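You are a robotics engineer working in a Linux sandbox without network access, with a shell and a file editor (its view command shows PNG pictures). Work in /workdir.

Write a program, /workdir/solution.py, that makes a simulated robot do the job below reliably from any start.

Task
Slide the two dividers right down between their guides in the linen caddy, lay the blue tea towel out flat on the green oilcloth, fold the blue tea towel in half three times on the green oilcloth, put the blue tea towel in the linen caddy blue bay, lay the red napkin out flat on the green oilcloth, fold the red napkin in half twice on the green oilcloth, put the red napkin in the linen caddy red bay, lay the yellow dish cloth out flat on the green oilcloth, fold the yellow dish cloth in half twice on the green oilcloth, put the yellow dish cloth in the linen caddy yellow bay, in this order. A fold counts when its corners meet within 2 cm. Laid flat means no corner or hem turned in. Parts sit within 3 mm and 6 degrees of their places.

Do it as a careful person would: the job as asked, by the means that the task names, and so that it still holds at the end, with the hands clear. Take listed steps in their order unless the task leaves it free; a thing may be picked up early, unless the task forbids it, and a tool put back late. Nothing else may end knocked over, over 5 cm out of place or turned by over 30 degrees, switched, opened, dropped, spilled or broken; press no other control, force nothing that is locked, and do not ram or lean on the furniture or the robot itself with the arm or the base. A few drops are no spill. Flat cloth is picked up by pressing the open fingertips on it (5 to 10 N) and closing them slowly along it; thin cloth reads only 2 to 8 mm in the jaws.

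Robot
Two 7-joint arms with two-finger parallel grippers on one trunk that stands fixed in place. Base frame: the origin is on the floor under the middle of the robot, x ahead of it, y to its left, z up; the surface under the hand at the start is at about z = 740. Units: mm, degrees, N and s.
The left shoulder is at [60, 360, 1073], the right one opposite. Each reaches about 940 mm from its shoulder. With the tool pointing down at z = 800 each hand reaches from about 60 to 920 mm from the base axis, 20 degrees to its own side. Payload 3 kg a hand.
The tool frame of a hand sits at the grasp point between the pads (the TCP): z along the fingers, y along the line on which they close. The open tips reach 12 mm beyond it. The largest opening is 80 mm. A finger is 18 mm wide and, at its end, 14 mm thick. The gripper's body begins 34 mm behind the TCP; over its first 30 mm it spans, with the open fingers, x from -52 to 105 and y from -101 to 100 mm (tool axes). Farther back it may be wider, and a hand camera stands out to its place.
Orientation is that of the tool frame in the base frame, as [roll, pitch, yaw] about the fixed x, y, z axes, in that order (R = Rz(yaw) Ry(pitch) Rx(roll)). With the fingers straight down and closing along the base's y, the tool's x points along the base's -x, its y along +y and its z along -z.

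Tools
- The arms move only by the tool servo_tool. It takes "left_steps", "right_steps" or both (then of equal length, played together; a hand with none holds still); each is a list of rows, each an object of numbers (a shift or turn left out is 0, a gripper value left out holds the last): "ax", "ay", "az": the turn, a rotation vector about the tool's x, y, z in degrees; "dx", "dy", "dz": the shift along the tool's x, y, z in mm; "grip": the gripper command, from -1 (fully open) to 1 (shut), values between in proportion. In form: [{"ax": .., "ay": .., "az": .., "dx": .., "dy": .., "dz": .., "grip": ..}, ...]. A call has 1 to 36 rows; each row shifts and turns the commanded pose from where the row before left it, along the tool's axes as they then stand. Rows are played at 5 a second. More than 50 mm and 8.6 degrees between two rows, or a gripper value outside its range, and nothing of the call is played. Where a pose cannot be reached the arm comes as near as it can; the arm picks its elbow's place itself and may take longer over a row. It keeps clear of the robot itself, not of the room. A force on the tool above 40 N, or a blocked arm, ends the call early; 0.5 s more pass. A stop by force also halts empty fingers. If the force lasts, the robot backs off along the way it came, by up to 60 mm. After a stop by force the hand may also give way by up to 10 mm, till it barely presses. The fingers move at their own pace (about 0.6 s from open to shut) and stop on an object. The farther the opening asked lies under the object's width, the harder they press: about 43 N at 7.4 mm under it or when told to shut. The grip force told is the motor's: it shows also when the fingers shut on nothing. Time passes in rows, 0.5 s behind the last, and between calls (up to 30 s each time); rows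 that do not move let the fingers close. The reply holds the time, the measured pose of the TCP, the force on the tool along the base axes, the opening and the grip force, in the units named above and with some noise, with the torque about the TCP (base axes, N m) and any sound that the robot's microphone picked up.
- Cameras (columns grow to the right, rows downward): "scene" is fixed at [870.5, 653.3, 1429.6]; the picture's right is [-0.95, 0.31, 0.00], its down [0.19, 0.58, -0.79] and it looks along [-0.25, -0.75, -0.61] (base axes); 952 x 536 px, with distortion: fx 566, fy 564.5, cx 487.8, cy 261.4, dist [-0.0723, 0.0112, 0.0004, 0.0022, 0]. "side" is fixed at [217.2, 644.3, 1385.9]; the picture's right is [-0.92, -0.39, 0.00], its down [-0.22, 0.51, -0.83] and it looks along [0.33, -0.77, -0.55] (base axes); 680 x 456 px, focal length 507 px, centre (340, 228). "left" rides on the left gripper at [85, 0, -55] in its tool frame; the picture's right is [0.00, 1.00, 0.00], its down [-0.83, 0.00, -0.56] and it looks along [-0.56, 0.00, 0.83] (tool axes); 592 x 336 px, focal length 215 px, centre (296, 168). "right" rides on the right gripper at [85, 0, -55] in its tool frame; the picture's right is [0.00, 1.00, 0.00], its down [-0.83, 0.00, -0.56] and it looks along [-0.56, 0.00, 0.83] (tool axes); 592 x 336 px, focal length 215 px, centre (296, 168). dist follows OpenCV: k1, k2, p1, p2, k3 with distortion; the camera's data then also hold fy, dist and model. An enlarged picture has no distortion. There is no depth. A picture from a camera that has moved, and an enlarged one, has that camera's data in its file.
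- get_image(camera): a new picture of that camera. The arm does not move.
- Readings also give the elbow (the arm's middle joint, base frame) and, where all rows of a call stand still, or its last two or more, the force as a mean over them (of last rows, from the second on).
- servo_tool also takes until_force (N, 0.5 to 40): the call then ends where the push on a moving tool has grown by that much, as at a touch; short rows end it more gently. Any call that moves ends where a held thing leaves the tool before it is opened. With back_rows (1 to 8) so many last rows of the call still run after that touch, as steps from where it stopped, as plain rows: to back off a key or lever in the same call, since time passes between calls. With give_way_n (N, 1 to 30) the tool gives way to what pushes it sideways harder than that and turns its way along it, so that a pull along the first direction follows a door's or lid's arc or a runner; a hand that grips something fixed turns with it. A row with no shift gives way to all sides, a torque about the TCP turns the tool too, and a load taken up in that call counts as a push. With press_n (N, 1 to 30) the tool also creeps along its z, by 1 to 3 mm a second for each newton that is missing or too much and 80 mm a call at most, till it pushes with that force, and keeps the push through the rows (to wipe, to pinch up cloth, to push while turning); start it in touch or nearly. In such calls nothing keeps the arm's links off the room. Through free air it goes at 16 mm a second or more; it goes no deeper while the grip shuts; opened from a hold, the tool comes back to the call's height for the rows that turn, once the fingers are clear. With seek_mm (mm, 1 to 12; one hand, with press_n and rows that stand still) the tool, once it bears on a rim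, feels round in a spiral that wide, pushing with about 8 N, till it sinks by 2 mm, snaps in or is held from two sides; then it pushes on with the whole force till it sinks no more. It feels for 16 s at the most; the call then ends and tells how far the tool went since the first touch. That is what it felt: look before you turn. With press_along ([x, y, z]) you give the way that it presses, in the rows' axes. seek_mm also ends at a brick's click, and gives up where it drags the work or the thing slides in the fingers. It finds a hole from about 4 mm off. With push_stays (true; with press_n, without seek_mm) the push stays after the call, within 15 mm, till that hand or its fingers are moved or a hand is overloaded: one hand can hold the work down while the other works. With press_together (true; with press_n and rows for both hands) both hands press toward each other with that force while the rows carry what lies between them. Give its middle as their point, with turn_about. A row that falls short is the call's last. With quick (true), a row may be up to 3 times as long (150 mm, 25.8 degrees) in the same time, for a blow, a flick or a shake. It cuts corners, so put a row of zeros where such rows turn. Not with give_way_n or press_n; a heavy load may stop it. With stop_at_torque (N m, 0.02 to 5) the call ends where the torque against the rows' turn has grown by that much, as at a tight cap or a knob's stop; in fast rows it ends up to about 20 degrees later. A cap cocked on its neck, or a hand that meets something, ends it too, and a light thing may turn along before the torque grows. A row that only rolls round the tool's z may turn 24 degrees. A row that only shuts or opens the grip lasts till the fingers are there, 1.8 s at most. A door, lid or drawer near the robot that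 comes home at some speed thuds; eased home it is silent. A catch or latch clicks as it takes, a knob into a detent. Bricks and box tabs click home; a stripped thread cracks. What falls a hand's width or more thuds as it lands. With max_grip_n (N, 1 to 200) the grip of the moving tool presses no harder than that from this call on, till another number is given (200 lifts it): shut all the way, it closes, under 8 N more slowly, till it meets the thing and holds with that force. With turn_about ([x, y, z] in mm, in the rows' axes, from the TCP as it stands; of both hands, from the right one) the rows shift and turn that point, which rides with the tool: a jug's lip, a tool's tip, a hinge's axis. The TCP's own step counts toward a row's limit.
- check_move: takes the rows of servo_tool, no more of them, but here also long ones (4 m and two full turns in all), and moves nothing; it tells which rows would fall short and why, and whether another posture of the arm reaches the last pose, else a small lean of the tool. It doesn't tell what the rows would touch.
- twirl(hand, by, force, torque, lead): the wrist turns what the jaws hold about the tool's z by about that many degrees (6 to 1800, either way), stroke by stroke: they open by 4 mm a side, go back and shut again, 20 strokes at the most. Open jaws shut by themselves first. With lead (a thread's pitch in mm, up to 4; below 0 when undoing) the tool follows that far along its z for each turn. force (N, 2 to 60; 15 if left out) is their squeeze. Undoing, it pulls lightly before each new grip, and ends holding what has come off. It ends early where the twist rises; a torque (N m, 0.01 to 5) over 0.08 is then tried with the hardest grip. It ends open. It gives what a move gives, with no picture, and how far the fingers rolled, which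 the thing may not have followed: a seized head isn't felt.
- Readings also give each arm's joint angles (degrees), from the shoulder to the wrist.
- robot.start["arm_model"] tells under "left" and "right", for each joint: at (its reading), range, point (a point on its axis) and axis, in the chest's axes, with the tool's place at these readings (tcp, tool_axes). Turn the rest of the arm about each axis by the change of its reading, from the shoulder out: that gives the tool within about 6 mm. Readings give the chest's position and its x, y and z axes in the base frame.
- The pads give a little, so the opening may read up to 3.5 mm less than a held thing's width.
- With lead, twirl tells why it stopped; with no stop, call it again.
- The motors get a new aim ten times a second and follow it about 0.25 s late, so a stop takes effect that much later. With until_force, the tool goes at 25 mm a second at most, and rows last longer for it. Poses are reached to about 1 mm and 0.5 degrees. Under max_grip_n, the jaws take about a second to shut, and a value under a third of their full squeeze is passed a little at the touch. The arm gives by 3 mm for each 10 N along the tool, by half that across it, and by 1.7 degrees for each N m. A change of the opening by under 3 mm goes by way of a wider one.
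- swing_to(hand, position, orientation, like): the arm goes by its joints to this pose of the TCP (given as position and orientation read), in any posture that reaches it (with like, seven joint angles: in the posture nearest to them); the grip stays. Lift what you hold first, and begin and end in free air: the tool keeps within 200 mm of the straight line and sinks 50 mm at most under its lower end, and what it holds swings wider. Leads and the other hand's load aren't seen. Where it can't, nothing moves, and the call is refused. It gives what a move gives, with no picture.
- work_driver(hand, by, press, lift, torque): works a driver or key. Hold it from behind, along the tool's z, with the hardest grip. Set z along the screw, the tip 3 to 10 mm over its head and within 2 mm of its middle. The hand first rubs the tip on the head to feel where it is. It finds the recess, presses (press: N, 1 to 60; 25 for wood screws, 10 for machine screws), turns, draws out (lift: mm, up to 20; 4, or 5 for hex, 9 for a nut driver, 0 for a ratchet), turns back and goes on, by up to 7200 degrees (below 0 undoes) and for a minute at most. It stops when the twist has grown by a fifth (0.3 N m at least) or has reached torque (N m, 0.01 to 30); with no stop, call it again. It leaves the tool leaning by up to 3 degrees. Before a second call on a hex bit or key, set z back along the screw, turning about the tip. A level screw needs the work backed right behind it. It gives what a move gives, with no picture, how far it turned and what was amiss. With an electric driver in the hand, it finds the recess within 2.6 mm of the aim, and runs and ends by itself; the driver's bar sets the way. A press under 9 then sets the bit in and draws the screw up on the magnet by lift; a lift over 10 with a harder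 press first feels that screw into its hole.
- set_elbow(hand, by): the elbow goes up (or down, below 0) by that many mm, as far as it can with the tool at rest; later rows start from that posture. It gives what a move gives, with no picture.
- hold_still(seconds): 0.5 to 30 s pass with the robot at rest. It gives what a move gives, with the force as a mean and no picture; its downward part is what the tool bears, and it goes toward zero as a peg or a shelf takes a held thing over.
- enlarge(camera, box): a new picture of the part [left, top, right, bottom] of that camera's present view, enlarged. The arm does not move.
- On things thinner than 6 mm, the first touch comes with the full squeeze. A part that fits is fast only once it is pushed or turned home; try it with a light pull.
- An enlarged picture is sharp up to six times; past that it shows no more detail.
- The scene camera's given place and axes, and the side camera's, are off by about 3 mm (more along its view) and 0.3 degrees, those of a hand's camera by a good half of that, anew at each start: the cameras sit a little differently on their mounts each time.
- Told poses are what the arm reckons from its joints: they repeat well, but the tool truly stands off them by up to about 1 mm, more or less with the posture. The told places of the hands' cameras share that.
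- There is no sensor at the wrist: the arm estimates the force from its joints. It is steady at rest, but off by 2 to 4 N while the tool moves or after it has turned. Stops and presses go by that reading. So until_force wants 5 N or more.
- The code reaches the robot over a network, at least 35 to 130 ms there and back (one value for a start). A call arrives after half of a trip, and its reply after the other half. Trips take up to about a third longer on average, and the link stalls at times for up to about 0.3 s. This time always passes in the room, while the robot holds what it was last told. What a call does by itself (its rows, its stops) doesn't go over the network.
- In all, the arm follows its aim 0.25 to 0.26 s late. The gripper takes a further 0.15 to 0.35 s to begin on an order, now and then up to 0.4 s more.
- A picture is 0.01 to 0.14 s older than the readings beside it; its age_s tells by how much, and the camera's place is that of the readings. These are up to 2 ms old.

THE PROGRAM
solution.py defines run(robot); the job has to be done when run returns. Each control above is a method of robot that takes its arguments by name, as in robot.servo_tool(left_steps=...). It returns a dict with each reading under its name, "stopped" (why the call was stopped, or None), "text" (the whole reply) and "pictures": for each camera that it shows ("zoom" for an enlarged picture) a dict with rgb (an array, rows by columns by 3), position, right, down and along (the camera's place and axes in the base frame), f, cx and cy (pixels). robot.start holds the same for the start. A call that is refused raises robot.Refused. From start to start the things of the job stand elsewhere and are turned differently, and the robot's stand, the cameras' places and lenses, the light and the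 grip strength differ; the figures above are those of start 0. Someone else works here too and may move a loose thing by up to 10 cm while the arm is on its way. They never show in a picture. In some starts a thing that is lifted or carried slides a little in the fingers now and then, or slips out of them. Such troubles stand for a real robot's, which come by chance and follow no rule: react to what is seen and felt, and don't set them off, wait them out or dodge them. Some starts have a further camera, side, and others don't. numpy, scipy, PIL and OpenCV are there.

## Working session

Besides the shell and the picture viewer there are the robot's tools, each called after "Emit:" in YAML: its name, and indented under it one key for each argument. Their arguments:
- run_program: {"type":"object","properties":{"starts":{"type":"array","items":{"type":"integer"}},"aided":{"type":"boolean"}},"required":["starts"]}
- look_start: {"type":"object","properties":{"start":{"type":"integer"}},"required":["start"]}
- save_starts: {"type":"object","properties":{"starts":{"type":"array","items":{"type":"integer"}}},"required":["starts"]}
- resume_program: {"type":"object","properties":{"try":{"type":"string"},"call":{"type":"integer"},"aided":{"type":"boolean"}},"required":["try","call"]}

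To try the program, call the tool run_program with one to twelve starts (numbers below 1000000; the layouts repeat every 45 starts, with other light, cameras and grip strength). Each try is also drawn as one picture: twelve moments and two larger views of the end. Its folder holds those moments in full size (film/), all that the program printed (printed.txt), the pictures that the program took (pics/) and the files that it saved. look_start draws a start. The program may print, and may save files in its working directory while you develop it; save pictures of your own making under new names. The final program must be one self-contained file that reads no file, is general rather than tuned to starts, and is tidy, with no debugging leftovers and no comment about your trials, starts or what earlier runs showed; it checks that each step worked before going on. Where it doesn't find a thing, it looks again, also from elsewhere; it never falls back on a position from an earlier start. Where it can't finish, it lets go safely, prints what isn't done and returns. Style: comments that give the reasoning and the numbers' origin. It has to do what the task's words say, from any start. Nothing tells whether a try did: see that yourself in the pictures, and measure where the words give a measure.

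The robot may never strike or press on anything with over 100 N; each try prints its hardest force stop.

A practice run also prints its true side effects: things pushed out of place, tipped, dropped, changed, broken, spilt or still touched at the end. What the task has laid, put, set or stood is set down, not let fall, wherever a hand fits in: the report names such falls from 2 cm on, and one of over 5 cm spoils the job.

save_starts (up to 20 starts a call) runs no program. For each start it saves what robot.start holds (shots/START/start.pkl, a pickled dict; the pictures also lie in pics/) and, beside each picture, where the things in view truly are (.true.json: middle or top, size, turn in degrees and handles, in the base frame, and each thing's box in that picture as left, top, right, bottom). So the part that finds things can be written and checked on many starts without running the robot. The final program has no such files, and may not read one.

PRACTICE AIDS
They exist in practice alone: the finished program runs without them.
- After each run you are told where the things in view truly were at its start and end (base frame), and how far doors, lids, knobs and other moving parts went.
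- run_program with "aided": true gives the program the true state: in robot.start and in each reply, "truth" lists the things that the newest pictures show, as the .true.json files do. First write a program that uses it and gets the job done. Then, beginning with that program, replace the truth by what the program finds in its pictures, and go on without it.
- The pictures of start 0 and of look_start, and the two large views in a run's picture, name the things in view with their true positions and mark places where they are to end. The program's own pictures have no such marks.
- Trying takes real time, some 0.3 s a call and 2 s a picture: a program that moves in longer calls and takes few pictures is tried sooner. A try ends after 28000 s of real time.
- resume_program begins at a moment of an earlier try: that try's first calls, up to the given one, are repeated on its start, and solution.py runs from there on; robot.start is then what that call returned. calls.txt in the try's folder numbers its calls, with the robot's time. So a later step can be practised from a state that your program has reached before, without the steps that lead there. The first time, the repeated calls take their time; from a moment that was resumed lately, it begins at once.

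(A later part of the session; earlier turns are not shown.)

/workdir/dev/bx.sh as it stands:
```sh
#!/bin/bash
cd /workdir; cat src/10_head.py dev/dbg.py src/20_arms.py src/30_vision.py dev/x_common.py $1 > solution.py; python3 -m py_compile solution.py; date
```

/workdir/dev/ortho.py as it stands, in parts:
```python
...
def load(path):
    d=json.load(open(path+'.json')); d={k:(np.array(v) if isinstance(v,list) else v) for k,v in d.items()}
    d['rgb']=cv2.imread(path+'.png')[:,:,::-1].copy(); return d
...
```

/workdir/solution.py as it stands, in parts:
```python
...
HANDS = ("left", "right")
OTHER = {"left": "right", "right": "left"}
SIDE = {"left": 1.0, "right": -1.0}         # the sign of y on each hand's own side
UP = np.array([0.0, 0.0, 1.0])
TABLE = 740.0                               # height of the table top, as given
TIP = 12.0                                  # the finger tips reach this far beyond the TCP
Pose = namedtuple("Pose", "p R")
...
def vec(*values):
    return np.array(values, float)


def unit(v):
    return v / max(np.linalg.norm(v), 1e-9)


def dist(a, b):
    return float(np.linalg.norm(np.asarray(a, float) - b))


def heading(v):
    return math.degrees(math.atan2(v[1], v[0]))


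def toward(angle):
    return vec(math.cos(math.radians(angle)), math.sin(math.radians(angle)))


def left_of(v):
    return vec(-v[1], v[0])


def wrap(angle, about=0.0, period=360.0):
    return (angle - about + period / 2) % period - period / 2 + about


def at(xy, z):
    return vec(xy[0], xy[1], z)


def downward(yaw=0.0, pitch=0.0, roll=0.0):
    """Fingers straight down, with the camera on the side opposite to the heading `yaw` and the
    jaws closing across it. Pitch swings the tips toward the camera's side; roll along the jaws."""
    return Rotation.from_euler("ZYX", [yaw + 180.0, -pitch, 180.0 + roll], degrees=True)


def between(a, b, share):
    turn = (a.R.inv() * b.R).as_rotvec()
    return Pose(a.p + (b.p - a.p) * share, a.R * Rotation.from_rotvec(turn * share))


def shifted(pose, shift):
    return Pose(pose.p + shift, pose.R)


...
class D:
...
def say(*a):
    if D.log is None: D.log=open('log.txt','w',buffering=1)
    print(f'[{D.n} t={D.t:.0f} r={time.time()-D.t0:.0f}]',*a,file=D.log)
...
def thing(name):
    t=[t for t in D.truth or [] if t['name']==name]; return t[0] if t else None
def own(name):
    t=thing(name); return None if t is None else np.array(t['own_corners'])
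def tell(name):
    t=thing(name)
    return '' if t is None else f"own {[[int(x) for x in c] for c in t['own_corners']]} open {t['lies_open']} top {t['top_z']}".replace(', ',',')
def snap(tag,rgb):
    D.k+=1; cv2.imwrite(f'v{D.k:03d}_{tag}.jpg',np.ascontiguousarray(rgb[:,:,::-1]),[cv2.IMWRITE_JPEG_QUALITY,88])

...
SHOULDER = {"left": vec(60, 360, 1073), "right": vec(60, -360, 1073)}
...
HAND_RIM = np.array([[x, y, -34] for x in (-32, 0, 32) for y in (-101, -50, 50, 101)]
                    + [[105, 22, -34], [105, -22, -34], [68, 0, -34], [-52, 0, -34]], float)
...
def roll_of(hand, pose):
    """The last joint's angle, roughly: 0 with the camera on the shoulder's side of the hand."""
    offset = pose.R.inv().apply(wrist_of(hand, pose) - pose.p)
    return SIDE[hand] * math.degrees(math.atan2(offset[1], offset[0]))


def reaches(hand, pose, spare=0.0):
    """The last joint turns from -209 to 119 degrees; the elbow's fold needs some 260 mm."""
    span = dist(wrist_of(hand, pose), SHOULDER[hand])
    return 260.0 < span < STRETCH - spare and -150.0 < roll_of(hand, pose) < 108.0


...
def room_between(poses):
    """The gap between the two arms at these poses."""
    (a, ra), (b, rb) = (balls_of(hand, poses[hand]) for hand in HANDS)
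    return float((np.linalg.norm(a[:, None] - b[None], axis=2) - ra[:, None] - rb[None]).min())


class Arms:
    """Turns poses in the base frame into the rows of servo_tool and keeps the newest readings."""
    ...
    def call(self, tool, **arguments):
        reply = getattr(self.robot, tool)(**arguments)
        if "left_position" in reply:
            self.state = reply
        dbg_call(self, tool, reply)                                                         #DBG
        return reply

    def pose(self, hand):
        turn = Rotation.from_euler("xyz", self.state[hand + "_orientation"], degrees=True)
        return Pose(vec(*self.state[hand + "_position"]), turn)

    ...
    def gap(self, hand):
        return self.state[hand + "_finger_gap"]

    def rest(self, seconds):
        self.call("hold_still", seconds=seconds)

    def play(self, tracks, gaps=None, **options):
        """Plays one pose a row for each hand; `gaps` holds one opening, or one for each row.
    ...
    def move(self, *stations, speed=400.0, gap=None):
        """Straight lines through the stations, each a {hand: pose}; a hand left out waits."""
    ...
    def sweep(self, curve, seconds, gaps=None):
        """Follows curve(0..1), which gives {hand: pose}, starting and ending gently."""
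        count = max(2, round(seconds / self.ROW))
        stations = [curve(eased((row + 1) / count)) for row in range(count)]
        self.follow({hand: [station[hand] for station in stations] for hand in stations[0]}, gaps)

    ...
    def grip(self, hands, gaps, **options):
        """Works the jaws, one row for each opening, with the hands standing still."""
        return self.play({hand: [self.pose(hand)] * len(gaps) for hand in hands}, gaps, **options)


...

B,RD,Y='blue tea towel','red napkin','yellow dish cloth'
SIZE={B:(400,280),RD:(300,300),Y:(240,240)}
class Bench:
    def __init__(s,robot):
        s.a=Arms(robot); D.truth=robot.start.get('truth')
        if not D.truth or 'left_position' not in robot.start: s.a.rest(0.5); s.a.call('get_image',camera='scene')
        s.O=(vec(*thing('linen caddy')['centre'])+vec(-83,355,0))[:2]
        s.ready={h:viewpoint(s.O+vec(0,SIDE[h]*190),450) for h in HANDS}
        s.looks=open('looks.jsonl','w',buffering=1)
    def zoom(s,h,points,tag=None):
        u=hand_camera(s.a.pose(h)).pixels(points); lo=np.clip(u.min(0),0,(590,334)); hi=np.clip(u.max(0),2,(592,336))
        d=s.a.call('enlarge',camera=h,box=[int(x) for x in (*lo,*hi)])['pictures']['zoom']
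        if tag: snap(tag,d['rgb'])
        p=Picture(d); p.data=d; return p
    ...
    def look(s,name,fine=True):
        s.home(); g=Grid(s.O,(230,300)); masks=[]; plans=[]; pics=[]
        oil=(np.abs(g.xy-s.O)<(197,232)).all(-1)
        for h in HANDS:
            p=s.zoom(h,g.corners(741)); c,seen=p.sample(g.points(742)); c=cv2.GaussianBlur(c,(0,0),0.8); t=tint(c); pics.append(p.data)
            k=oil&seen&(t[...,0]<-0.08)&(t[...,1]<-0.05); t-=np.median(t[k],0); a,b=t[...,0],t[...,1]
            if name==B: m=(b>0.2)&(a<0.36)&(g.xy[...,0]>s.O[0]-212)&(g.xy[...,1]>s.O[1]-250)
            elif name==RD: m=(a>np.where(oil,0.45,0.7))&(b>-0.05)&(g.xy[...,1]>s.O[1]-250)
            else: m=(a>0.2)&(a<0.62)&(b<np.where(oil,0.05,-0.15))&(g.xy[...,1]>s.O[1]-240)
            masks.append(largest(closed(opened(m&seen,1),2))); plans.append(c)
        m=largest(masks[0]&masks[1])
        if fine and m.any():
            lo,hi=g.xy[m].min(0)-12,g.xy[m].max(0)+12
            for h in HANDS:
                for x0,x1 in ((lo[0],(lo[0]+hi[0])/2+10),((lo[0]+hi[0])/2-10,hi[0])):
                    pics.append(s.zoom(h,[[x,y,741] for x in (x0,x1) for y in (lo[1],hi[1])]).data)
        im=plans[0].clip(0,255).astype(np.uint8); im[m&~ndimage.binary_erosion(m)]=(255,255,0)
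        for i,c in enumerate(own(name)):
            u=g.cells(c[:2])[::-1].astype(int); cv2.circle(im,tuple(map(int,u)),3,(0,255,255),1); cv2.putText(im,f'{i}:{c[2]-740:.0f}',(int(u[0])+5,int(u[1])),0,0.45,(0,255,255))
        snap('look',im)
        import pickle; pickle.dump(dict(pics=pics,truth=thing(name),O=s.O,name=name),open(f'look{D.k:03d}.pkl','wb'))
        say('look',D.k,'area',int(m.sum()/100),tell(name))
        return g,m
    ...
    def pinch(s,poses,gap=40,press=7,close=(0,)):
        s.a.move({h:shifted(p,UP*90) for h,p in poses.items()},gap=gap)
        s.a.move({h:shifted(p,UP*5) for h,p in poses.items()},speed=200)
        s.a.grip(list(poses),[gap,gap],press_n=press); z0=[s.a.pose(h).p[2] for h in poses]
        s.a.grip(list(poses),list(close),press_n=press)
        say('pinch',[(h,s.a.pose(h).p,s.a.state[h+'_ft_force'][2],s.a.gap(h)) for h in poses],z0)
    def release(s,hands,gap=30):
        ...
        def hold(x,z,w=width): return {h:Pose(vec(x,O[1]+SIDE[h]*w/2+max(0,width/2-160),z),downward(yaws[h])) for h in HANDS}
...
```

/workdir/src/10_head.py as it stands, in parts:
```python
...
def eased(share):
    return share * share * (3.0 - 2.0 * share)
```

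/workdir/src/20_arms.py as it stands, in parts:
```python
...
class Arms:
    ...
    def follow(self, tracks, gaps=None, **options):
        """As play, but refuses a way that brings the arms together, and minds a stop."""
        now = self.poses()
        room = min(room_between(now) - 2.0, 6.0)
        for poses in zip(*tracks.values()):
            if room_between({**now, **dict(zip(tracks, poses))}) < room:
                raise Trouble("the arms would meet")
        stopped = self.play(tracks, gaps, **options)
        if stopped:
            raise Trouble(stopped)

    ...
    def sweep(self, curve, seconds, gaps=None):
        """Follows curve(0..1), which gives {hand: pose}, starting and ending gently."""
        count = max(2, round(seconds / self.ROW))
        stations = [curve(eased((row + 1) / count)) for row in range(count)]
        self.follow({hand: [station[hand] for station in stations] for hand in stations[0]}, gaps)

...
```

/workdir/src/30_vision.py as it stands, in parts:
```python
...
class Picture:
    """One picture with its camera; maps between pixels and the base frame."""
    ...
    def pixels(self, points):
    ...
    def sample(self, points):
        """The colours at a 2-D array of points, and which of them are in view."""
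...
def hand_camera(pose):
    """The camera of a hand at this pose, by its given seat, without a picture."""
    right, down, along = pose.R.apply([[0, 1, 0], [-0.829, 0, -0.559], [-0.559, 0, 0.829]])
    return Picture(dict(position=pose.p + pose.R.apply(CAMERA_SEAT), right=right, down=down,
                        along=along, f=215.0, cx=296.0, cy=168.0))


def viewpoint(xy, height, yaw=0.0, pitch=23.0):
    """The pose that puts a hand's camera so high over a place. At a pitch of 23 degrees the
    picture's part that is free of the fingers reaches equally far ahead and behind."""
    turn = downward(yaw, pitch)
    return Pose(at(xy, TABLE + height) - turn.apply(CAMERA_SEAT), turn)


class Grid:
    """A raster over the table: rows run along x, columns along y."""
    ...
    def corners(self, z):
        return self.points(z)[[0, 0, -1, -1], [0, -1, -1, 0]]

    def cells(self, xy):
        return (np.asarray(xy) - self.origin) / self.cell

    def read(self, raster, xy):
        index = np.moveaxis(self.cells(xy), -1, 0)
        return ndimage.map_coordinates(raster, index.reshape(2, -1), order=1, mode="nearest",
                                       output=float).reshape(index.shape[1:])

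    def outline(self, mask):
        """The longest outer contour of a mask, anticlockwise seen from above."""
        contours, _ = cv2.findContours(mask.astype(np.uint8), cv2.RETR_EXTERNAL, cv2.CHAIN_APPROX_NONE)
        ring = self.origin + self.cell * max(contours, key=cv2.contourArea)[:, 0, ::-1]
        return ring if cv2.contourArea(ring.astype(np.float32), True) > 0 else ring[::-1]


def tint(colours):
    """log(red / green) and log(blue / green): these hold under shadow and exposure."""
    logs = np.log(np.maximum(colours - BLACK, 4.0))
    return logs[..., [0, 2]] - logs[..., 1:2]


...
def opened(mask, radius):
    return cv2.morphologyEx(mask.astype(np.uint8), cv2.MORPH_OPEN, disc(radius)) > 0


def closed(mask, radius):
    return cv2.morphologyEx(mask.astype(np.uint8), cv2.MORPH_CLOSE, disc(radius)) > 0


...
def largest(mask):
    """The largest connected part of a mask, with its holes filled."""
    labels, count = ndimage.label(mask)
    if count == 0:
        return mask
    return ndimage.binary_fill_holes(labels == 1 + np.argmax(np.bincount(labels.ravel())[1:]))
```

View /workdir/start0/pics/000_right.png

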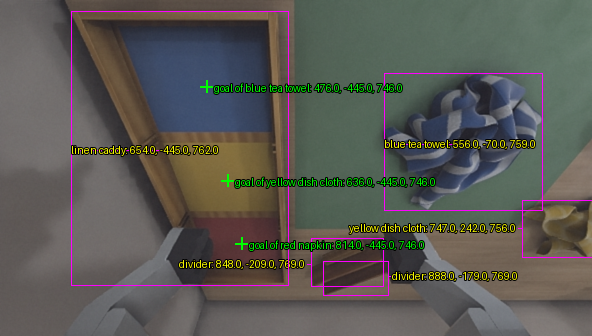

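View /workdir/start0/pics/000_scene.png

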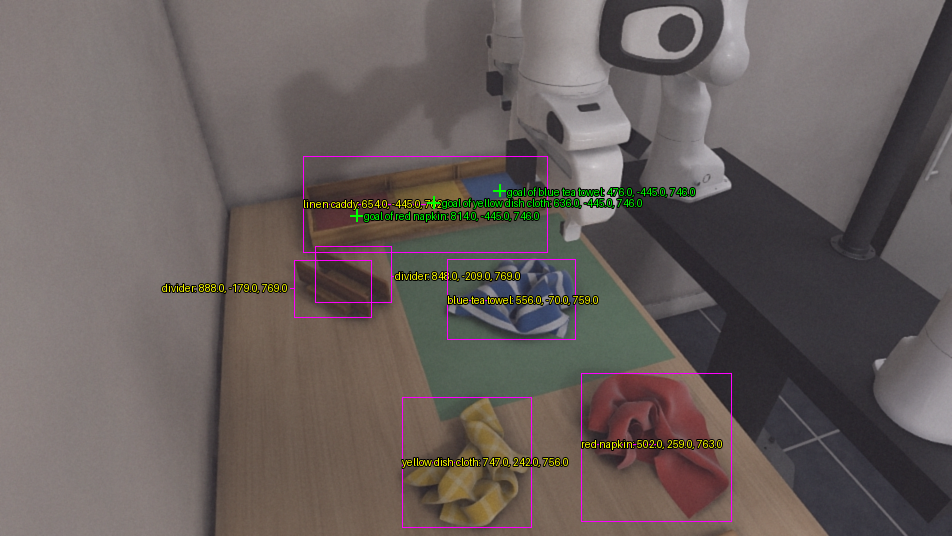

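```bash
cd /workdir; cat > src/40_shape.py <<'EOF'
# ---------------------------------------------------------------------------------------------
# What the outline of a cloth tells
# ---------------------------------------------------------------------------------------------

# ways: the directions of its two edges, away from it; runs: how far each stays straight;
# blunt: how far the outline stays behind the point where those edges would meet.
Vertex = namedtuple("Vertex", "xy angle ways runs blunt")


def evenly(ring):
    """A closed outline, lightly smoothed, with a point at every millimetre."""
    ring = ndimage.gaussian_filter1d(ring, 1.2, axis=0, mode="wrap")
    ring = np.vstack([ring, ring[:1]])
    way = np.r_[0, np.cumsum(np.linalg.norm(np.diff(ring, axis=0), axis=1))]
    steps = np.arange(0, way[-1], 1.0)
    return np.stack([np.interp(steps, way, ring[:, 0]), np.interp(steps, way, ring[:, 1])], -1)


def line_through(points):
    """The middle of the points and their direction, from the first toward the last."""
    middle = points.mean(0)
    way = np.linalg.svd(points - middle, full_matrices=False)[2][0]
    return middle, way * np.sign(way @ (points[-1] - points[0]) + 1e-9)


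def straight_run(points):
    """How many of the points keep close to their chord; a hem waves by 2 to 3 mm."""
    for count in range(16, len(points), 4):
        chord = unit(points[count] - points[0])
        if np.abs((points[:count] - points[0]) @ left_of(chord)).max() > 2.5 + 0.012 * count:
            return count - 4
    return len(points)


def vertices_of(ring):
    """The convex corners of an anticlockwise outline."""
    ahead, behind = np.roll(ring, -16, 0) - ring, ring - np.roll(ring, 16, 0)
    turn = wrap(np.degrees(np.arctan2(*ahead.T[::-1]) - np.arctan2(*behind.T[::-1])))
    found = []
    for index in np.flatnonzero((turn > 28) & (turn == ndimage.maximum_filter1d(turn, 33, mode="wrap"))):
        lines, runs = [], []
        for sense in (1, -1):
            points = ring[(index + sense * np.arange(6, min(520, len(ring) // 2))) % len(ring)]
            run = straight_run(points)
            lines.append(line_through(points[:int(np.clip(run - 6, 12, 70))]))
            runs.append(run + 3)
        (p, u), (q, v) = lines
        angle = math.degrees(math.acos(np.clip(u @ v, -1, 1)))
        meet = p + u * ((q - p) @ left_of(v)) / (u @ left_of(v)) if 25 < angle < 165 else ring[index]
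        blunt = np.linalg.norm(ring[np.arange(index - 12, index + 13) % len(ring)] - meet, axis=1).min()
        found.append(Vertex(meet if blunt < 6 else ring[index], angle, (u, v), runs, blunt))
    return found


def inward(vertex):
    """The bisector, into the cloth; the first edge runs anticlockwise, with the cloth on its left."""
    return toward(heading(vertex.ways[0]) + vertex.angle / 2)


def squareness(vertex):
    """From 0 to 1: how much this looks like one of the cloth's own corners, lying free."""
    return float(np.clip(1.6 - abs(vertex.angle - 90) / 9, 0, 1) * np.clip(2.0 - vertex.blunt / 4, 0, 1)
                 * np.clip((min(vertex.runs) - 12) / 36, 0, 1))


EOF
cat > dev/x_common.py <<'EOF'

import pickle, traceback
B,RD,Y='blue tea towel','red napkin','yellow dish cloth'
SIZE={B:(400,280),RD:(300,300),Y:(240,240)}
Hold=namedtuple('Hold','xy across slack')     # where the edge is, direction into the cloth, how far the closing direction may differ
Stance=namedtuple('Stance','p yaw pitch')
def posed(s): return Pose(s.p,downward(s.yaw,s.pitch))
def mix(a,b,t): return Stance(*[u+(v-u)*t for u,v in zip(a,b)])
class Bench:
    def __init__(s,robot):
        s.a=Arms(robot); D.truth=robot.start.get('truth')
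        if not D.truth or 'left_position' not in robot.start or not thing('linen caddy'): s.a.rest(0.5); s.a.call('get_image',camera='scene')
        s.O=(vec(*thing('linen caddy')['centre'])+vec(-83,355,0))[:2]
        s.O=vec(wrap(471-s.O[0],0,50),wrap(-140-s.O[1],0,50))+s.O
        s.ready={h:viewpoint(s.O+vec(0,SIDE[h]*190),450) for h in HANDS}
        s.park={h:Pose(at(s.O+vec(-120,SIDE[h]*(400 if h=='left' else 330)),1130),downward(0)) for h in HANDS}
        s.rng=np.random.default_rng(D.start)
    def zoom(s,h,points,tag=None):
        u=hand_camera(s.a.pose(h)).pixels(points); lo=np.clip(u.min(0),0,(590,334)); hi=np.clip(u.max(0),2,(592,336))
        d=s.a.call('enlarge',camera=h,box=[int(x) for x in (*lo,*hi)])['pictures']['zoom']
        if tag: snap(tag,d['rgb'])
        p=Picture(d); p.data=d; return p
    def shot(s,cam,tag): snap(tag,s.a.call('get_image',camera=cam)['pictures'][cam]['rgb'])
    def home(s):
        now=s.a.poses()
        s.a.move({h:Pose(at(p.p,max(p.p[2],850)),p.R) for h,p in now.items()},s.ready,gap=80,speed=500)
    def look(s,name,wide=False):
        s.home(); g=Grid(s.O+vec(40,200),(260,300)) if wide else Grid(s.O,(230,280)); masks=[]; plans=[]
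        oil=(np.abs(g.xy-s.O)<(197,232)).all(-1)
        for h in HANDS[:1] if wide else HANDS:
            p=s.zoom(h,g.corners(741)); c,seen=p.sample(g.points(750 if wide else 742)); plans.append(c.clip(0,255).astype(np.uint8)); c=cv2.GaussianBlur(c,(0,0),0.8); t=tint(c)
            k=oil&seen&(t[...,0]<-0.08)&(t[...,1]<-0.05); t-=np.median(t[k],0); a,b=t[...,0],t[...,1]
            if name==B: m=(b>0.18)&(a<0.36)&(g.xy[...,0]>s.O[0]-212)&(g.xy[...,1]>s.O[1]-250)
            elif name==RD: m=(a>np.where(oil,0.45,0.7))&(b>-0.05)&(g.xy[...,1]>s.O[1]-250)
            else: m=(a>0.2)&(a<0.62)&(b<np.where(oil,0.05,-0.15))&(g.xy[...,1]>s.O[1]-240)
            masks.append(largest(closed(opened(m&seen,1),2)))
        m=largest(masks[0]&masks[-1]); s.g,s.m,s.plans=g,m,plans
        s.ring=evenly(g.outline(m)); s.vs=vertices_of(s.ring); L,W=SIZE[name]; s.share=m.sum()/L/W
        say('look',D.k+1,f'share {s.share:.2f}',tell(name))
    def draw(s,name,holds=(),text=''):
        g=s.g; im=s.plans[0].copy(); px=lambda q:tuple(int(x) for x in g.cells(q[:2])[::-1])
        cv2.polylines(im,[np.int32([px(q) for q in s.ring])],True,(255,255,0),1)
        for v in s.vs: cv2.putText(im,f'{v.angle:.0f}',px(v.xy-inward(v)*16+vec(5,-10)),0,0.5,(255,255,255) if squareness(v)<0.5 else (0,255,0),1+(squareness(v)>0.5))
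        for i,c in enumerate(own(name)): cv2.circle(im,px(c),4,(0,255,255) if c[2]<747 else (255,128,0),-1)
        for h,p in holds:
            d=left_of(toward(p.yaw)); cv2.line(im,px(p.p[:2]-d*20),px(p.p[:2]+d*20),(255,0,255) if h=='left' else (255,0,0),3)
        cv2.putText(im,f'{s.share:.2f} {text}',(130,20),0,0.7,(255,255,255),2); snap('look',im)
        pickle.dump(dict(plans=[cv2.imencode('.jpg',p,[1,95])[1] for p in s.plans],ring=s.ring,origin=g.origin,truth=thing(name),O=s.O,name=name),open(f'look{D.k:03d}.pkl','wb'))
    def ok(s,h,pose):
        rim=pose.p+pose.R.apply(HAND_RIM)
        return reaches(h,pose) and not ((rim[:,1]<s.O[1]-246)&(rim[:,2]<798)).any() and rim[:,2].min()>755
    def grasps(s,h,hold,inset=14):
        out=[]; az=heading(hold.xy-SHOULDER[h][:2])
        for off in (0,20,-20,40,-40,60,-60):
            if abs(off)>hold.slack: continue
            for q in (90,-90):
                yaw=wrap(heading(hold.across)+off+q,az-SIDE[h]*20)
                for pitch in (0,10,-10,20):
                    st=Stance(at(hold.xy+hold.across*inset,TABLE+TIP+2),yaw,pitch); p=posed(st); r=roll_of(h,p)
                    if -135<r<105 and s.ok(h,p) and reaches(h,shifted(p,UP*90)):
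                        out.append((abs(off)/25+abs(r+30)/90+abs(pitch)/12,st)); break
        return sorted(out,key=lambda o:o[0])
    def pinch(s,st,gap=40,press=7):
        poses={h:posed(x) for h,x in st.items()}
        s.a.move({h:shifted(p,UP*90) for h,p in poses.items()},gap=gap,speed=500)
        s.a.move({h:shifted(p,UP*5) for h,p in poses.items()},speed=200)
        s.a.grip(list(poses),[gap,gap],press_n=press)
        s.a.grip(list(poses),[0],press_n=press)
        say('pinch',[(h,s.a.pose(h).p,s.a.state[h+'_ft_force'][2],s.a.gap(h)) for h in poses])
    def stances(s,curve,seconds): s.a.sweep(lambda t:{h:posed(x) for h,x in curve(t).items()},seconds)
    def stash_blue(s):
        c=vec(*thing(B)['centre']); s.a.move({'left':s.park['left']}); s.pinch({'right':Stance(at(c,756),0,0)},80)
        s.a.move({'right':Pose(at(c,1100),downward(0))},{'right':Pose(at(s.O+vec(180,-350),1100),downward(0))},{'right':Pose(at(s.O+vec(140,-350),830),downward(0))}); s.a.grip(['right'],[80]); s.home()
    # ---- choosing
    def pairs(s,name):
        L,W=SIZE[name]; out=[]; vs=s.vs
        def corner(v): return Hold(v.xy,inward(v),60)
        def on_hem(v,k,along): 
            n=left_of(v.ways[k])*(1,-1)[k]; q=v.xy+v.ways[k]*along
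            return Hold(s.ring[np.linalg.norm(s.ring-q,axis=1).argmin()],n,20)
        for u,v in itertools.permutations(vs,2):
            d=dist(u.xy,v.xy)
            if d<150: continue
            l=unit(v.xy-u.xy); su,sv=squareness(u),squareness(v); al=u.ways[0]@l>0.96 and v.ways[1]@-l>0.96
            side=min((L,W),key=lambda x:abs(x-d))
            if al and min(su,sv)>0.3 and abs(d-side)<0.06*side: out.append((10+2*su*sv+d/200,'A',on_hem(u,0,13),on_hem(v,1,13),side))
            elif al and min(su,sv)>0.3: out.append((5+2*su*sv+d/200,'A2',corner(u),corner(v),None))
            elif u.xy[1]>v.xy[1]: out.append((1.5*(su+sv)+d/200+(180-u.angle)/200+(180-v.angle)/200-(2.5 if min(su,sv)>0.3 and d>1.15*L and L==W else 0),'D',corner(u),corner(v),None))
        for u in vs:
            if squareness(u)>0.4:
                for k in (0,1):
                    if u.runs[k]>165: out.append((2.5+2*squareness(u)+u.runs[k]/130,'C',corner(u),on_hem(u,k,u.runs[k]-20),None))
                    # across the cloth to a hem point beside another corner
                    for v in vs:
                        if v is not u and squareness(v)>0.2 and dist(u.xy,v.xy)>1.15*W and u.runs[k]>85 and L==W: out.append((3.2+squareness(u)+squareness(v),'X',on_hem(u,k,75),corner(v),None))
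        return sorted([(o[0]+s.rng.normal(0,0.25+0.7*s.stuck),*o[1:]) for o in out],key=lambda o:-o[0])
    def hang(s,st,width,x,z,twist):
        out={}
        for h in HANDS:
            p=vec(x,s.O[1]+SIDE[h]*width/2+max(0,width/2-190)*0.7,z); az=heading(p-SHOULDER[h]); yaw=st[h].yaw+twist
            r=SIDE[h]*(yaw-az); yaw=az+SIDE[h]*np.clip(r,-110,80); yaw=SIDE[h]*np.clip(SIDE[h]*yaw,-125,0 if width>260 else -55)
            out[h]=Stance(p,yaw,12 if h=='right' and p[1]<s.O[1]-130 else 0)
        return out
    def plan(s,name):
        best=None
        for value,kind,a,b,side in s.pairs(name)[:14]:
            if best and value<best[0]: break
            for l,r in ((a,b),(b,a)):
                turn=wrap(90-heading(l.xy-r.xy))
                if abs(turn)>120: continue
                for c1,s1 in s.grasps('left',l)[:5]:
                    for c2,s2 in s.grasps('right',r)[:5]:
                        v=value-0.25*(c1+c2+abs(turn)/45)
                        if best and v<best[0]: continue
                        st={'left':s1,'right':s2}; p={h:posed(x) for h,x in st.items()}
                        if room_between(p)<10 or min(room_between({h:between(s.ready[h],shifted(p[h],UP*90),t) for h in HANDS}) for t in (.4,.6,.8))<8: continue
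                        hg=s.hang(st,dist(s1.p,s2.p),s.O[0]-150,1050,turn)
                        if min(room_between({h:posed(x) for h,x in s.turned(st,hg,t).items()}) for t in (.2,.4,.6,.8,1))<8: continue
                        best=(v,kind,st,turn,side)
        return best
    def turned(s,a,b,t):
        out={h:mix(a[h],b[h],t) for h in HANDS}; la,lb=a['left'].p-a['right'].p,b['left'].p-b['right'].p
        ang=heading(la)+wrap(heading(lb)-heading(la))*t; w=np.linalg.norm(la)*(1-t)+np.linalg.norm(lb)*t; mid=(out['left'].p+out['right'].p)/2
        return {h:out[h]._replace(p=mid+SIDE[h]*w/2*at(toward(ang),0)) for h in HANDS}
    def spread(s,name,st,turn,side):
        L,W=SIZE[name]; O=s.O; depth=L+W-side if side else L; w=dist(st['left'].p,st['right'].p)
        up={h:x._replace(p=x.p+UP*110) for h,x in st.items()}
        s.stances(lambda t:{h:mix(st[h],up[h],t) for h in HANDS},0.8)
        if min(s.a.gap(h) for h in HANDS)<0.8: say('MISS',[s.a.gap(h) for h in HANDS]); return s.lone(name,up)
        x1=O[0]+(depth/2-12 if side else min(165,depth/2+15)); x0=max(O[0]-205,x1-depth-50); top=TABLE+depth+35
        hg=s.hang(st,w-5,x0,top,turn); s.stances(lambda t:s.turned(up,hg,t),2.2)
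        far=s.hang(st,math.hypot(L,W),x0,top,turn); far={h:hg[h]._replace(p=far[h].p) for h in HANDS}; n=max(2,int((math.hypot(L,W)-w)/16))
        stop=s.a.play({h:[posed(mix(hg[h],far[h],(i+1)/n)) for i in range(n)] for h in HANDS},until_force=7)
        now=s.a.poses(); w=dist(now['left'].p,now['right'].p)
        say('taut',round(w),bool(stop),[s.a.gap(h) for h in HANDS],[s.a.state[h+'_ft_force'] for h in HANDS],tell(name))
        cur={h:hg[h]._replace(p=now[h].p) for h in HANDS}; w-=8; hg=s.hang(st,w,x0,top,turn); s.stances(lambda t:{h:mix(cur[h],hg[h],t) for h in HANDS},0.6)
        if s.film: s.shot('scene','hang')
        end=s.hang(st,w,x1,TABLE+TIP+7,turn)
        while not all(reaches(h,posed(end[h])) for h in HANDS): x1-=10; end=s.hang(st,w,x1,TABLE+TIP+7,turn)
        def curve(t): return {h:(lambda m:m._replace(p=at(m.p,end[h].p[2]+(top-end[h].p[2])*(1-t)**1.25)))(mix(hg[h],end[h],t)) for h in HANDS}
        s.stances(curve,2.6)
        s.a.grip(HANDS,[40])
    def lone(s,name,st):
        held=[h for h in st if s.a.gap(h)>=0.8]
        if not held: return
        h=held[0]; o=OTHER[h]; p=s.a.pose(o); s.a.move({o:Pose(at(p.p,max(p.p[2],900)),p.R)},{o:s.park[o]},gap=80,speed=500)
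        L,W=SIZE[name]; n=math.hypot(L,W); O=s.O; sd=SIDE[h]
        a=Stance(at(O+vec(-130,-sd*120 if h=='right' else sd*120),TABLE+n+15),0,0); b=Stance(at(O+vec(130,sd*150 if h=='right' else 60),TABLE+TIP+15),0,0)
        if h=='right': a=a._replace(p=at(O+vec(-130,-130),a.p[2])); b=b._replace(p=at(O+vec(110,140),b.p[2]))
        else: a=a._replace(p=at(O+vec(-130,-90),a.p[2])); b=b._replace(p=at(O+vec(130,150),b.p[2]))
        up=st[h]._replace(p=at(st[h].p,TABLE+n*0.8)); a=a._replace(yaw=-sd*30+s.rng.uniform(-70,70)); b=b._replace(yaw=a.yaw)
        while not reaches(h,posed(up)): up=up._replace(p=up.p+10*at(unit(O-up.p[:2]-vec(200,0)),0))
        while not reaches(h,posed(a)): a=a._replace(p=a.p+vec(-5,sd*10,0))
        while not reaches(h,posed(b)): b=b._replace(p=b.p+vec(-10,sd*5,0))
        s.stances(lambda t:{h:mix(st[h],up,t)},1.6); s.stances(lambda t:{h:mix(up,a,t)},1.8)
        s.stances(lambda t:{h:(lambda m:m._replace(p=at(m.p,b.p[2]+(a.p[2]-b.p[2])*(1-t)**1.2)))(mix(a,b,t))},2.6); s.a.grip([h],[50])
    def single(s,name,hands=HANDS):
        opts=[]
        for v in s.vs:
            for h in hands:
                for c,st in s.grasps(h,Hold(v.xy,inward(v),60))[:1]: opts.append((2*squareness(v)+(180-v.angle)/90-0.3*c+s.rng.normal(0,0.2+s.stuck),h,st))
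        _,h,st=max(opts,key=lambda o:o[0]); s.draw(name,[(h,st)],'single')
        s.a.move({OTHER[h]:s.park[OTHER[h]]},speed=500); s.pinch({h:st}); s.lone(name,{h:st})
    def is_flat(s,name):
        L,W=SIZE[name]; sq=[v for v in s.vs if squareness(v)>0.8]
        return len(sq)==4 and s.share>0.93
    def flatten(s,name,rounds=10):
        s.stuck=0; last=0; s.film=True
        if name!=B: s.look(name,True); s.single(name,['left'])
        for it in range(rounds):
            s.look(name); s.stuck=0 if s.share>last+0.04 else min(2,s.stuck+0.5); last=s.share
            if s.is_flat(name): s.draw(name,text='FLAT'); say('FLAT',it,'call',D.n); return True
            try:
                best=s.plan(name)
                if best:
                    v,kind,st,turn,side=best; s.draw(name,st.items(),kind); say('pair',kind,round(v,1),round(turn))
                    s.pinch(st); s.spread(name,st,turn,side)
                else: s.single(name)
            except Trouble as e:
                say('TROUBLE',e); s.a.grip(HANDS,[60])
        s.look(name); s.draw(name,text='END')
        return False
def run(robot):
    try: main(Bench(robot))
    except Exception: say(traceback.format_exc())
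EOF
cat > dev/e5.py <<'EOF'
def divider_probe(s):
    s.a.move({'left':s.park['left']}); C=vec(*thing('linen caddy')['centre'])[:2]
    s.a.call('get_image',camera='scene'); ds=[t for t in D.truth if t['name']=='divider']; say(ds)
    for dx in (-102,66):
        s.a.move({'right':viewpoint(C+vec(dx,0),230,0,30)}); s.zoom('right',[[C[0]+dx+a,C[1]+b,c] for a in (-30,30) for b in (-105,105) for c in (746,785)],'slot')
        for b in (-92,92): s.zoom('right',[[C[0]+dx+a,C[1]+b+e,c] for a in (-15,15) for e in (-10,10) for c in (746,785)],'guide')
    c=(vec(*ds[0]['centre'])+ds[1]['centre'])/2; az=heading(c-SHOULDER['right'])
    s.a.move({'right':viewpoint(c[:2]-toward(az)*40,260,az,30)}); s.shot('right','stand'); s.zoom('right',[c+vec(a,b,0) for a in (-70,70) for b in (-110,110)],'stand')
def main(s):
    if D.start>=9: return divider_probe(s)
    name=[B,RD,Y][D.start%3]; s.home()
    if name!=B: s.stash_blue()
    s.flatten(name,9)
EOF
sed -i 's#src/30_vision.py#src/30_vision.py src/40_shape.py#' dev/bx.sh; dev/bx.sh dev/e5.py
cat > dev/fake.py <<'EOF'
"""Smoke test of solution.py against a fake robot that moves as told and returns stored pictures."""
import sys,os,pickle,json,glob,numpy as np
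from scipy.spatial.transform import Rotation as Ro
sys.path.insert(0,'/workdir'); os.makedirs(f'/tmp/fk_start{sys.argv[1]}',exist_ok=True); os.chdir(f'/tmp/fk_start{sys.argv[1]}')
class Robot:
    class Refused(Exception): pass
    def __init__(s,n,looks):
        s.start=pickle.load(open(f'/workdir/shots/{n}/start.pkl','rb')); s.st={k:v for k,v in s.start.items() if k!='pictures'}
        s.truth=json.load(open(f'/workdir/shots/{n}/pics/000_scene.true.json'))['things']; s.start['truth']=s.truth; s.looks=looks; s.k=0
    def reply(s): return dict(s.st,stopped=None,truth=s.truth)
    def servo_tool(s,**k):
        for h in ('left','right'):
            for r in k.get(h+'_steps',[]):
                R=Ro.from_euler('xyz',s.st[h+'_orientation'],degrees=True); d=np.array([r['dx'],r['dy'],r['dz']]); t=np.array([r['ax'],r['ay'],r['az']])
                m=3 if k.get('quick') else 1; assert np.linalg.norm(d)<=50*m and np.linalg.norm(t)<=8.6*m,(d,t); assert not(k.get('quick') and k.get('press_n'))
                s.st[h+'_position']=list(s.st[h+'_position']+R.apply(d)); s.st[h+'_orientation']=list((R*Ro.from_rotvec(t,degrees=True)).as_euler('xyz',degrees=True))
                if 'grip' in r: assert -1<=r['grip']<=1; s.st[h+'_finger_gap']=max(2,40*(1-r['grip']))
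        return s.reply()
    def hold_still(s,**k): return s.reply()
    def get_image(s,camera): return dict(pictures={camera:s.start['pictures'][camera]},truth=s.truth)
    def enlarge(s,camera,box):
        d=pickle.load(open(s.looks[(s.k//2)%len(s.looks)],'rb')); s.k+=1
        return dict(pictures={'zoom':d['pics'][camera=='right']},truth=s.truth)
import solution
n=int(sys.argv[1]); solution.run(Robot(n,sorted(glob.glob(f'/workdir/runs/008_start{n}/look*.pkl')) or sorted(glob.glob('/workdir/runs/008_start0/look*.pkl'))))
print(''.join(l[:170].rstrip()+'\n' for l in open('log.txt').readlines()[-int(sys.argv[2]):]))
EOF
python3 dev/fake.py 0 14; python3 dev/fake.py 3 5;  python3 dev/fake.py 9 5
```

```text
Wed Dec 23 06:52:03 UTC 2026
  File "/workdir/solution.py", line 245, in sweep
    self.follow({hand: [station[hand] for station in stations] for hand in stations[0]}, gaps)
    ~~~~~~~~~~~^^^^^^^^^^^^^^^^^^^^^^^^^^^^^^^^^^^^^^^^^^^^^^^^^^^^^^^^^^^^^^^^^^^^^^^^^^^^^^^
  File "/workdir/solution.py", line 222, in follow
    stopped = self.play(tracks, gaps, **options)
  File "/workdir/solution.py", line 210, in play
    reply = self.call("servo_tool", **steps, **options, **({"quick": True} if quick else {}))
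  File "/workdir/solution.py", line 171, in call
    reply = getattr(self.robot, tool)(**arguments)
  File "/workdir/dev/fake.py", line 15, in servo_tool
    m=3 if k.get('quick') else 1; assert np.linalg.norm(d)<=50*m and np.linalg.norm(t)<=8.6*m,(d,t); assert not(k.get('quick') and k.get('press_n'))
                                         ^^^^^^^^^^^^^^^^^^^^^^^^^^^^^^^^^^^^^^^^^^^^^^^^^^^^
AssertionError: (array([-2.1, -2.5, -0. ]), array([ -0. ,   0. , -26.5]))


  File "/workdir/dev/fake.py", line 15, in servo_tool
    m=3 if k.get('quick') else 1; assert np.linalg.norm(d)<=50*m and np.linalg.norm(t)<=8.6*m,(d,t); assert not(k.get('quick') and k.get('press_n'))
                                         ^^^^^^^^^^^^^^^^^^^^^^^^^^^^^^^^^^^^^^^^^^^^^^^^^^^^
AssertionError: (array([-0.4,  0.4, -0. ]), array([-2.8,  5.7, 26.3]))


[2 t=0 r=0] [{'name': 'divider', 'centre': [699.0, -87.0, 769.0], 'size': [186.0, 6.0, 46.0], 'yaw': 103.0, 'tilt': 0, 'foot_top_z': [746.0, 792.0], 'box': [385, 223, 425
```

```bash
cd /workdir; python3 - <<'EOF'
p='src/20_arms.py'; s=open(p).read()
old=s[s.index("        count = max(2, round(seconds / self.ROW))\n"):s.index("        self.follow({hand: [station[hand] for station in stations]")]
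new='''        now = self.poses()
        for count in itertools.count(max(2, round(seconds / self.ROW))):
            stations = [curve(eased((row + 1) / count)) for row in range(count)]
            if count > 60 or all(dist(a[hand].p, b[hand].p) < 130 and (a[hand].R.inv() * b[hand].R).magnitude() < 0.3
                                 for a, b in zip([now] + stations, stations) for hand in b):
                break
'''
open(p,'w').write(s.replace(old,new))
EOF
dev/bx.sh dev/e5.py; python3 dev/fake.py 0 14; python3 dev/fake.py 3 5
```

```text
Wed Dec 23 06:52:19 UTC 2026
[81 t=0 r=2] taut 488 False [2, 2] [[0.0, 0.0, 0.0], [0.0, 0.0, 0.0]] own [[541,-188,742],[501,-84,741],[529,46,741],[687,-107,746]] open 0.26 top 808.0
[88 t=0 r=2] look 13 share 0.38 own [[541,-188,742],[501,-84,741],[529,46,741],[687,-107,746]] open 0.26 top 808.0
[88 t=0 r=2] pair A 12.5 -22
[92 t=0 r=2] pinch [('left', array([556.2, 113.9, 759. ]), 0.0, 2), ('right', array([ 693.3, -218.1,  759. ]), 0.0, 2)]
[95 t=0 r=2] taut 488 False [2, 2] [[0.0, 0.0, 0.0], [0.0, 0.0, 0.0]] own [[541,-188,742],[501,-84,741],[529,46,741],[687,-107,746]] open 0.26 top 808.0
[102 t=0 r=3] look 15 share 0.39 own [[541,-188,742],[501,-84,741],[529,46,741],[687,-107,746]] open 0.26 top 808.0
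[102 t=0 r=3] pair A 12.9 -20
[106 t=0 r=3] pinch [('left', array([563.9, 129.2, 759. ]), 0.0, 2), ('right', array([ 687. , -213.8,  759. ]), 0.0, 2)]
[109 t=0 r=3] taut 488 False [2, 2] [[0.0, 0.0, 0.0], [0.0, 0.0, 0.0]] own [[541,-188,742],[501,-84,741],[529,46,741],[687,-107,746]] open 0.26 top 808.0
[116 t=0 r=3] look 17 share 0.27 own [[541,-188,742],[501,-84,741],[529,46,741],[687,-107,746]] open 0.26 top 808.0
[116 t=0 r=3] pair D 3.4 87
[120 t=0 r=3] pinch [('left', array([686.7, -77. , 759. ]), 0.0, 2), ('right', array([465.6, -81.6, 759. ]), 0.0, 2)]
[123 t=0 r=3] taut 488 False [2, 2] [[0.0, 0.0, 0.0], [0.0, 0.0, 0.0]] own [[541,-188,742],[501,-84,741],[529,46,741],[687,-107,746]] open 0.26 top 808.0
[130 t=0 r=3] look 19 share 0.32 own [[541,-188,742],[501,-84,741],[529,46,741],[687,-107,746]] open 0.26 top 808.0

[116 t=0 r=2] look 17 share 0.28 own [[604,-214,742],[602,-99,741],[692,-20,741],[787,-167,742]] open 0.27 top 804.0
[116 t=0 r=2] pair D 4.3 -58
[120 t=0 r=2] pinch [('left', array([564.5, -37. , 759. ]), 0.0, 2), ('right', array([ 773.7, -154.4,  759. ]), 0.0, 2)]
[123 t=0 r=2] taut 488 False [2, 2] [[0.0, 0.0, 0.0], [0.0, 0.0, 0.0]] own [[604,-214,742],[602,-99,741],[692,-20,741],[787,-167,742]] open 0.27 top 804.0
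[130 t=0 r=2] look 19 share 0.41 own [[604,-214,742],[602,-99,741],[692,-20,741],[787,-167,742]] open 0.27 top 804.0
```

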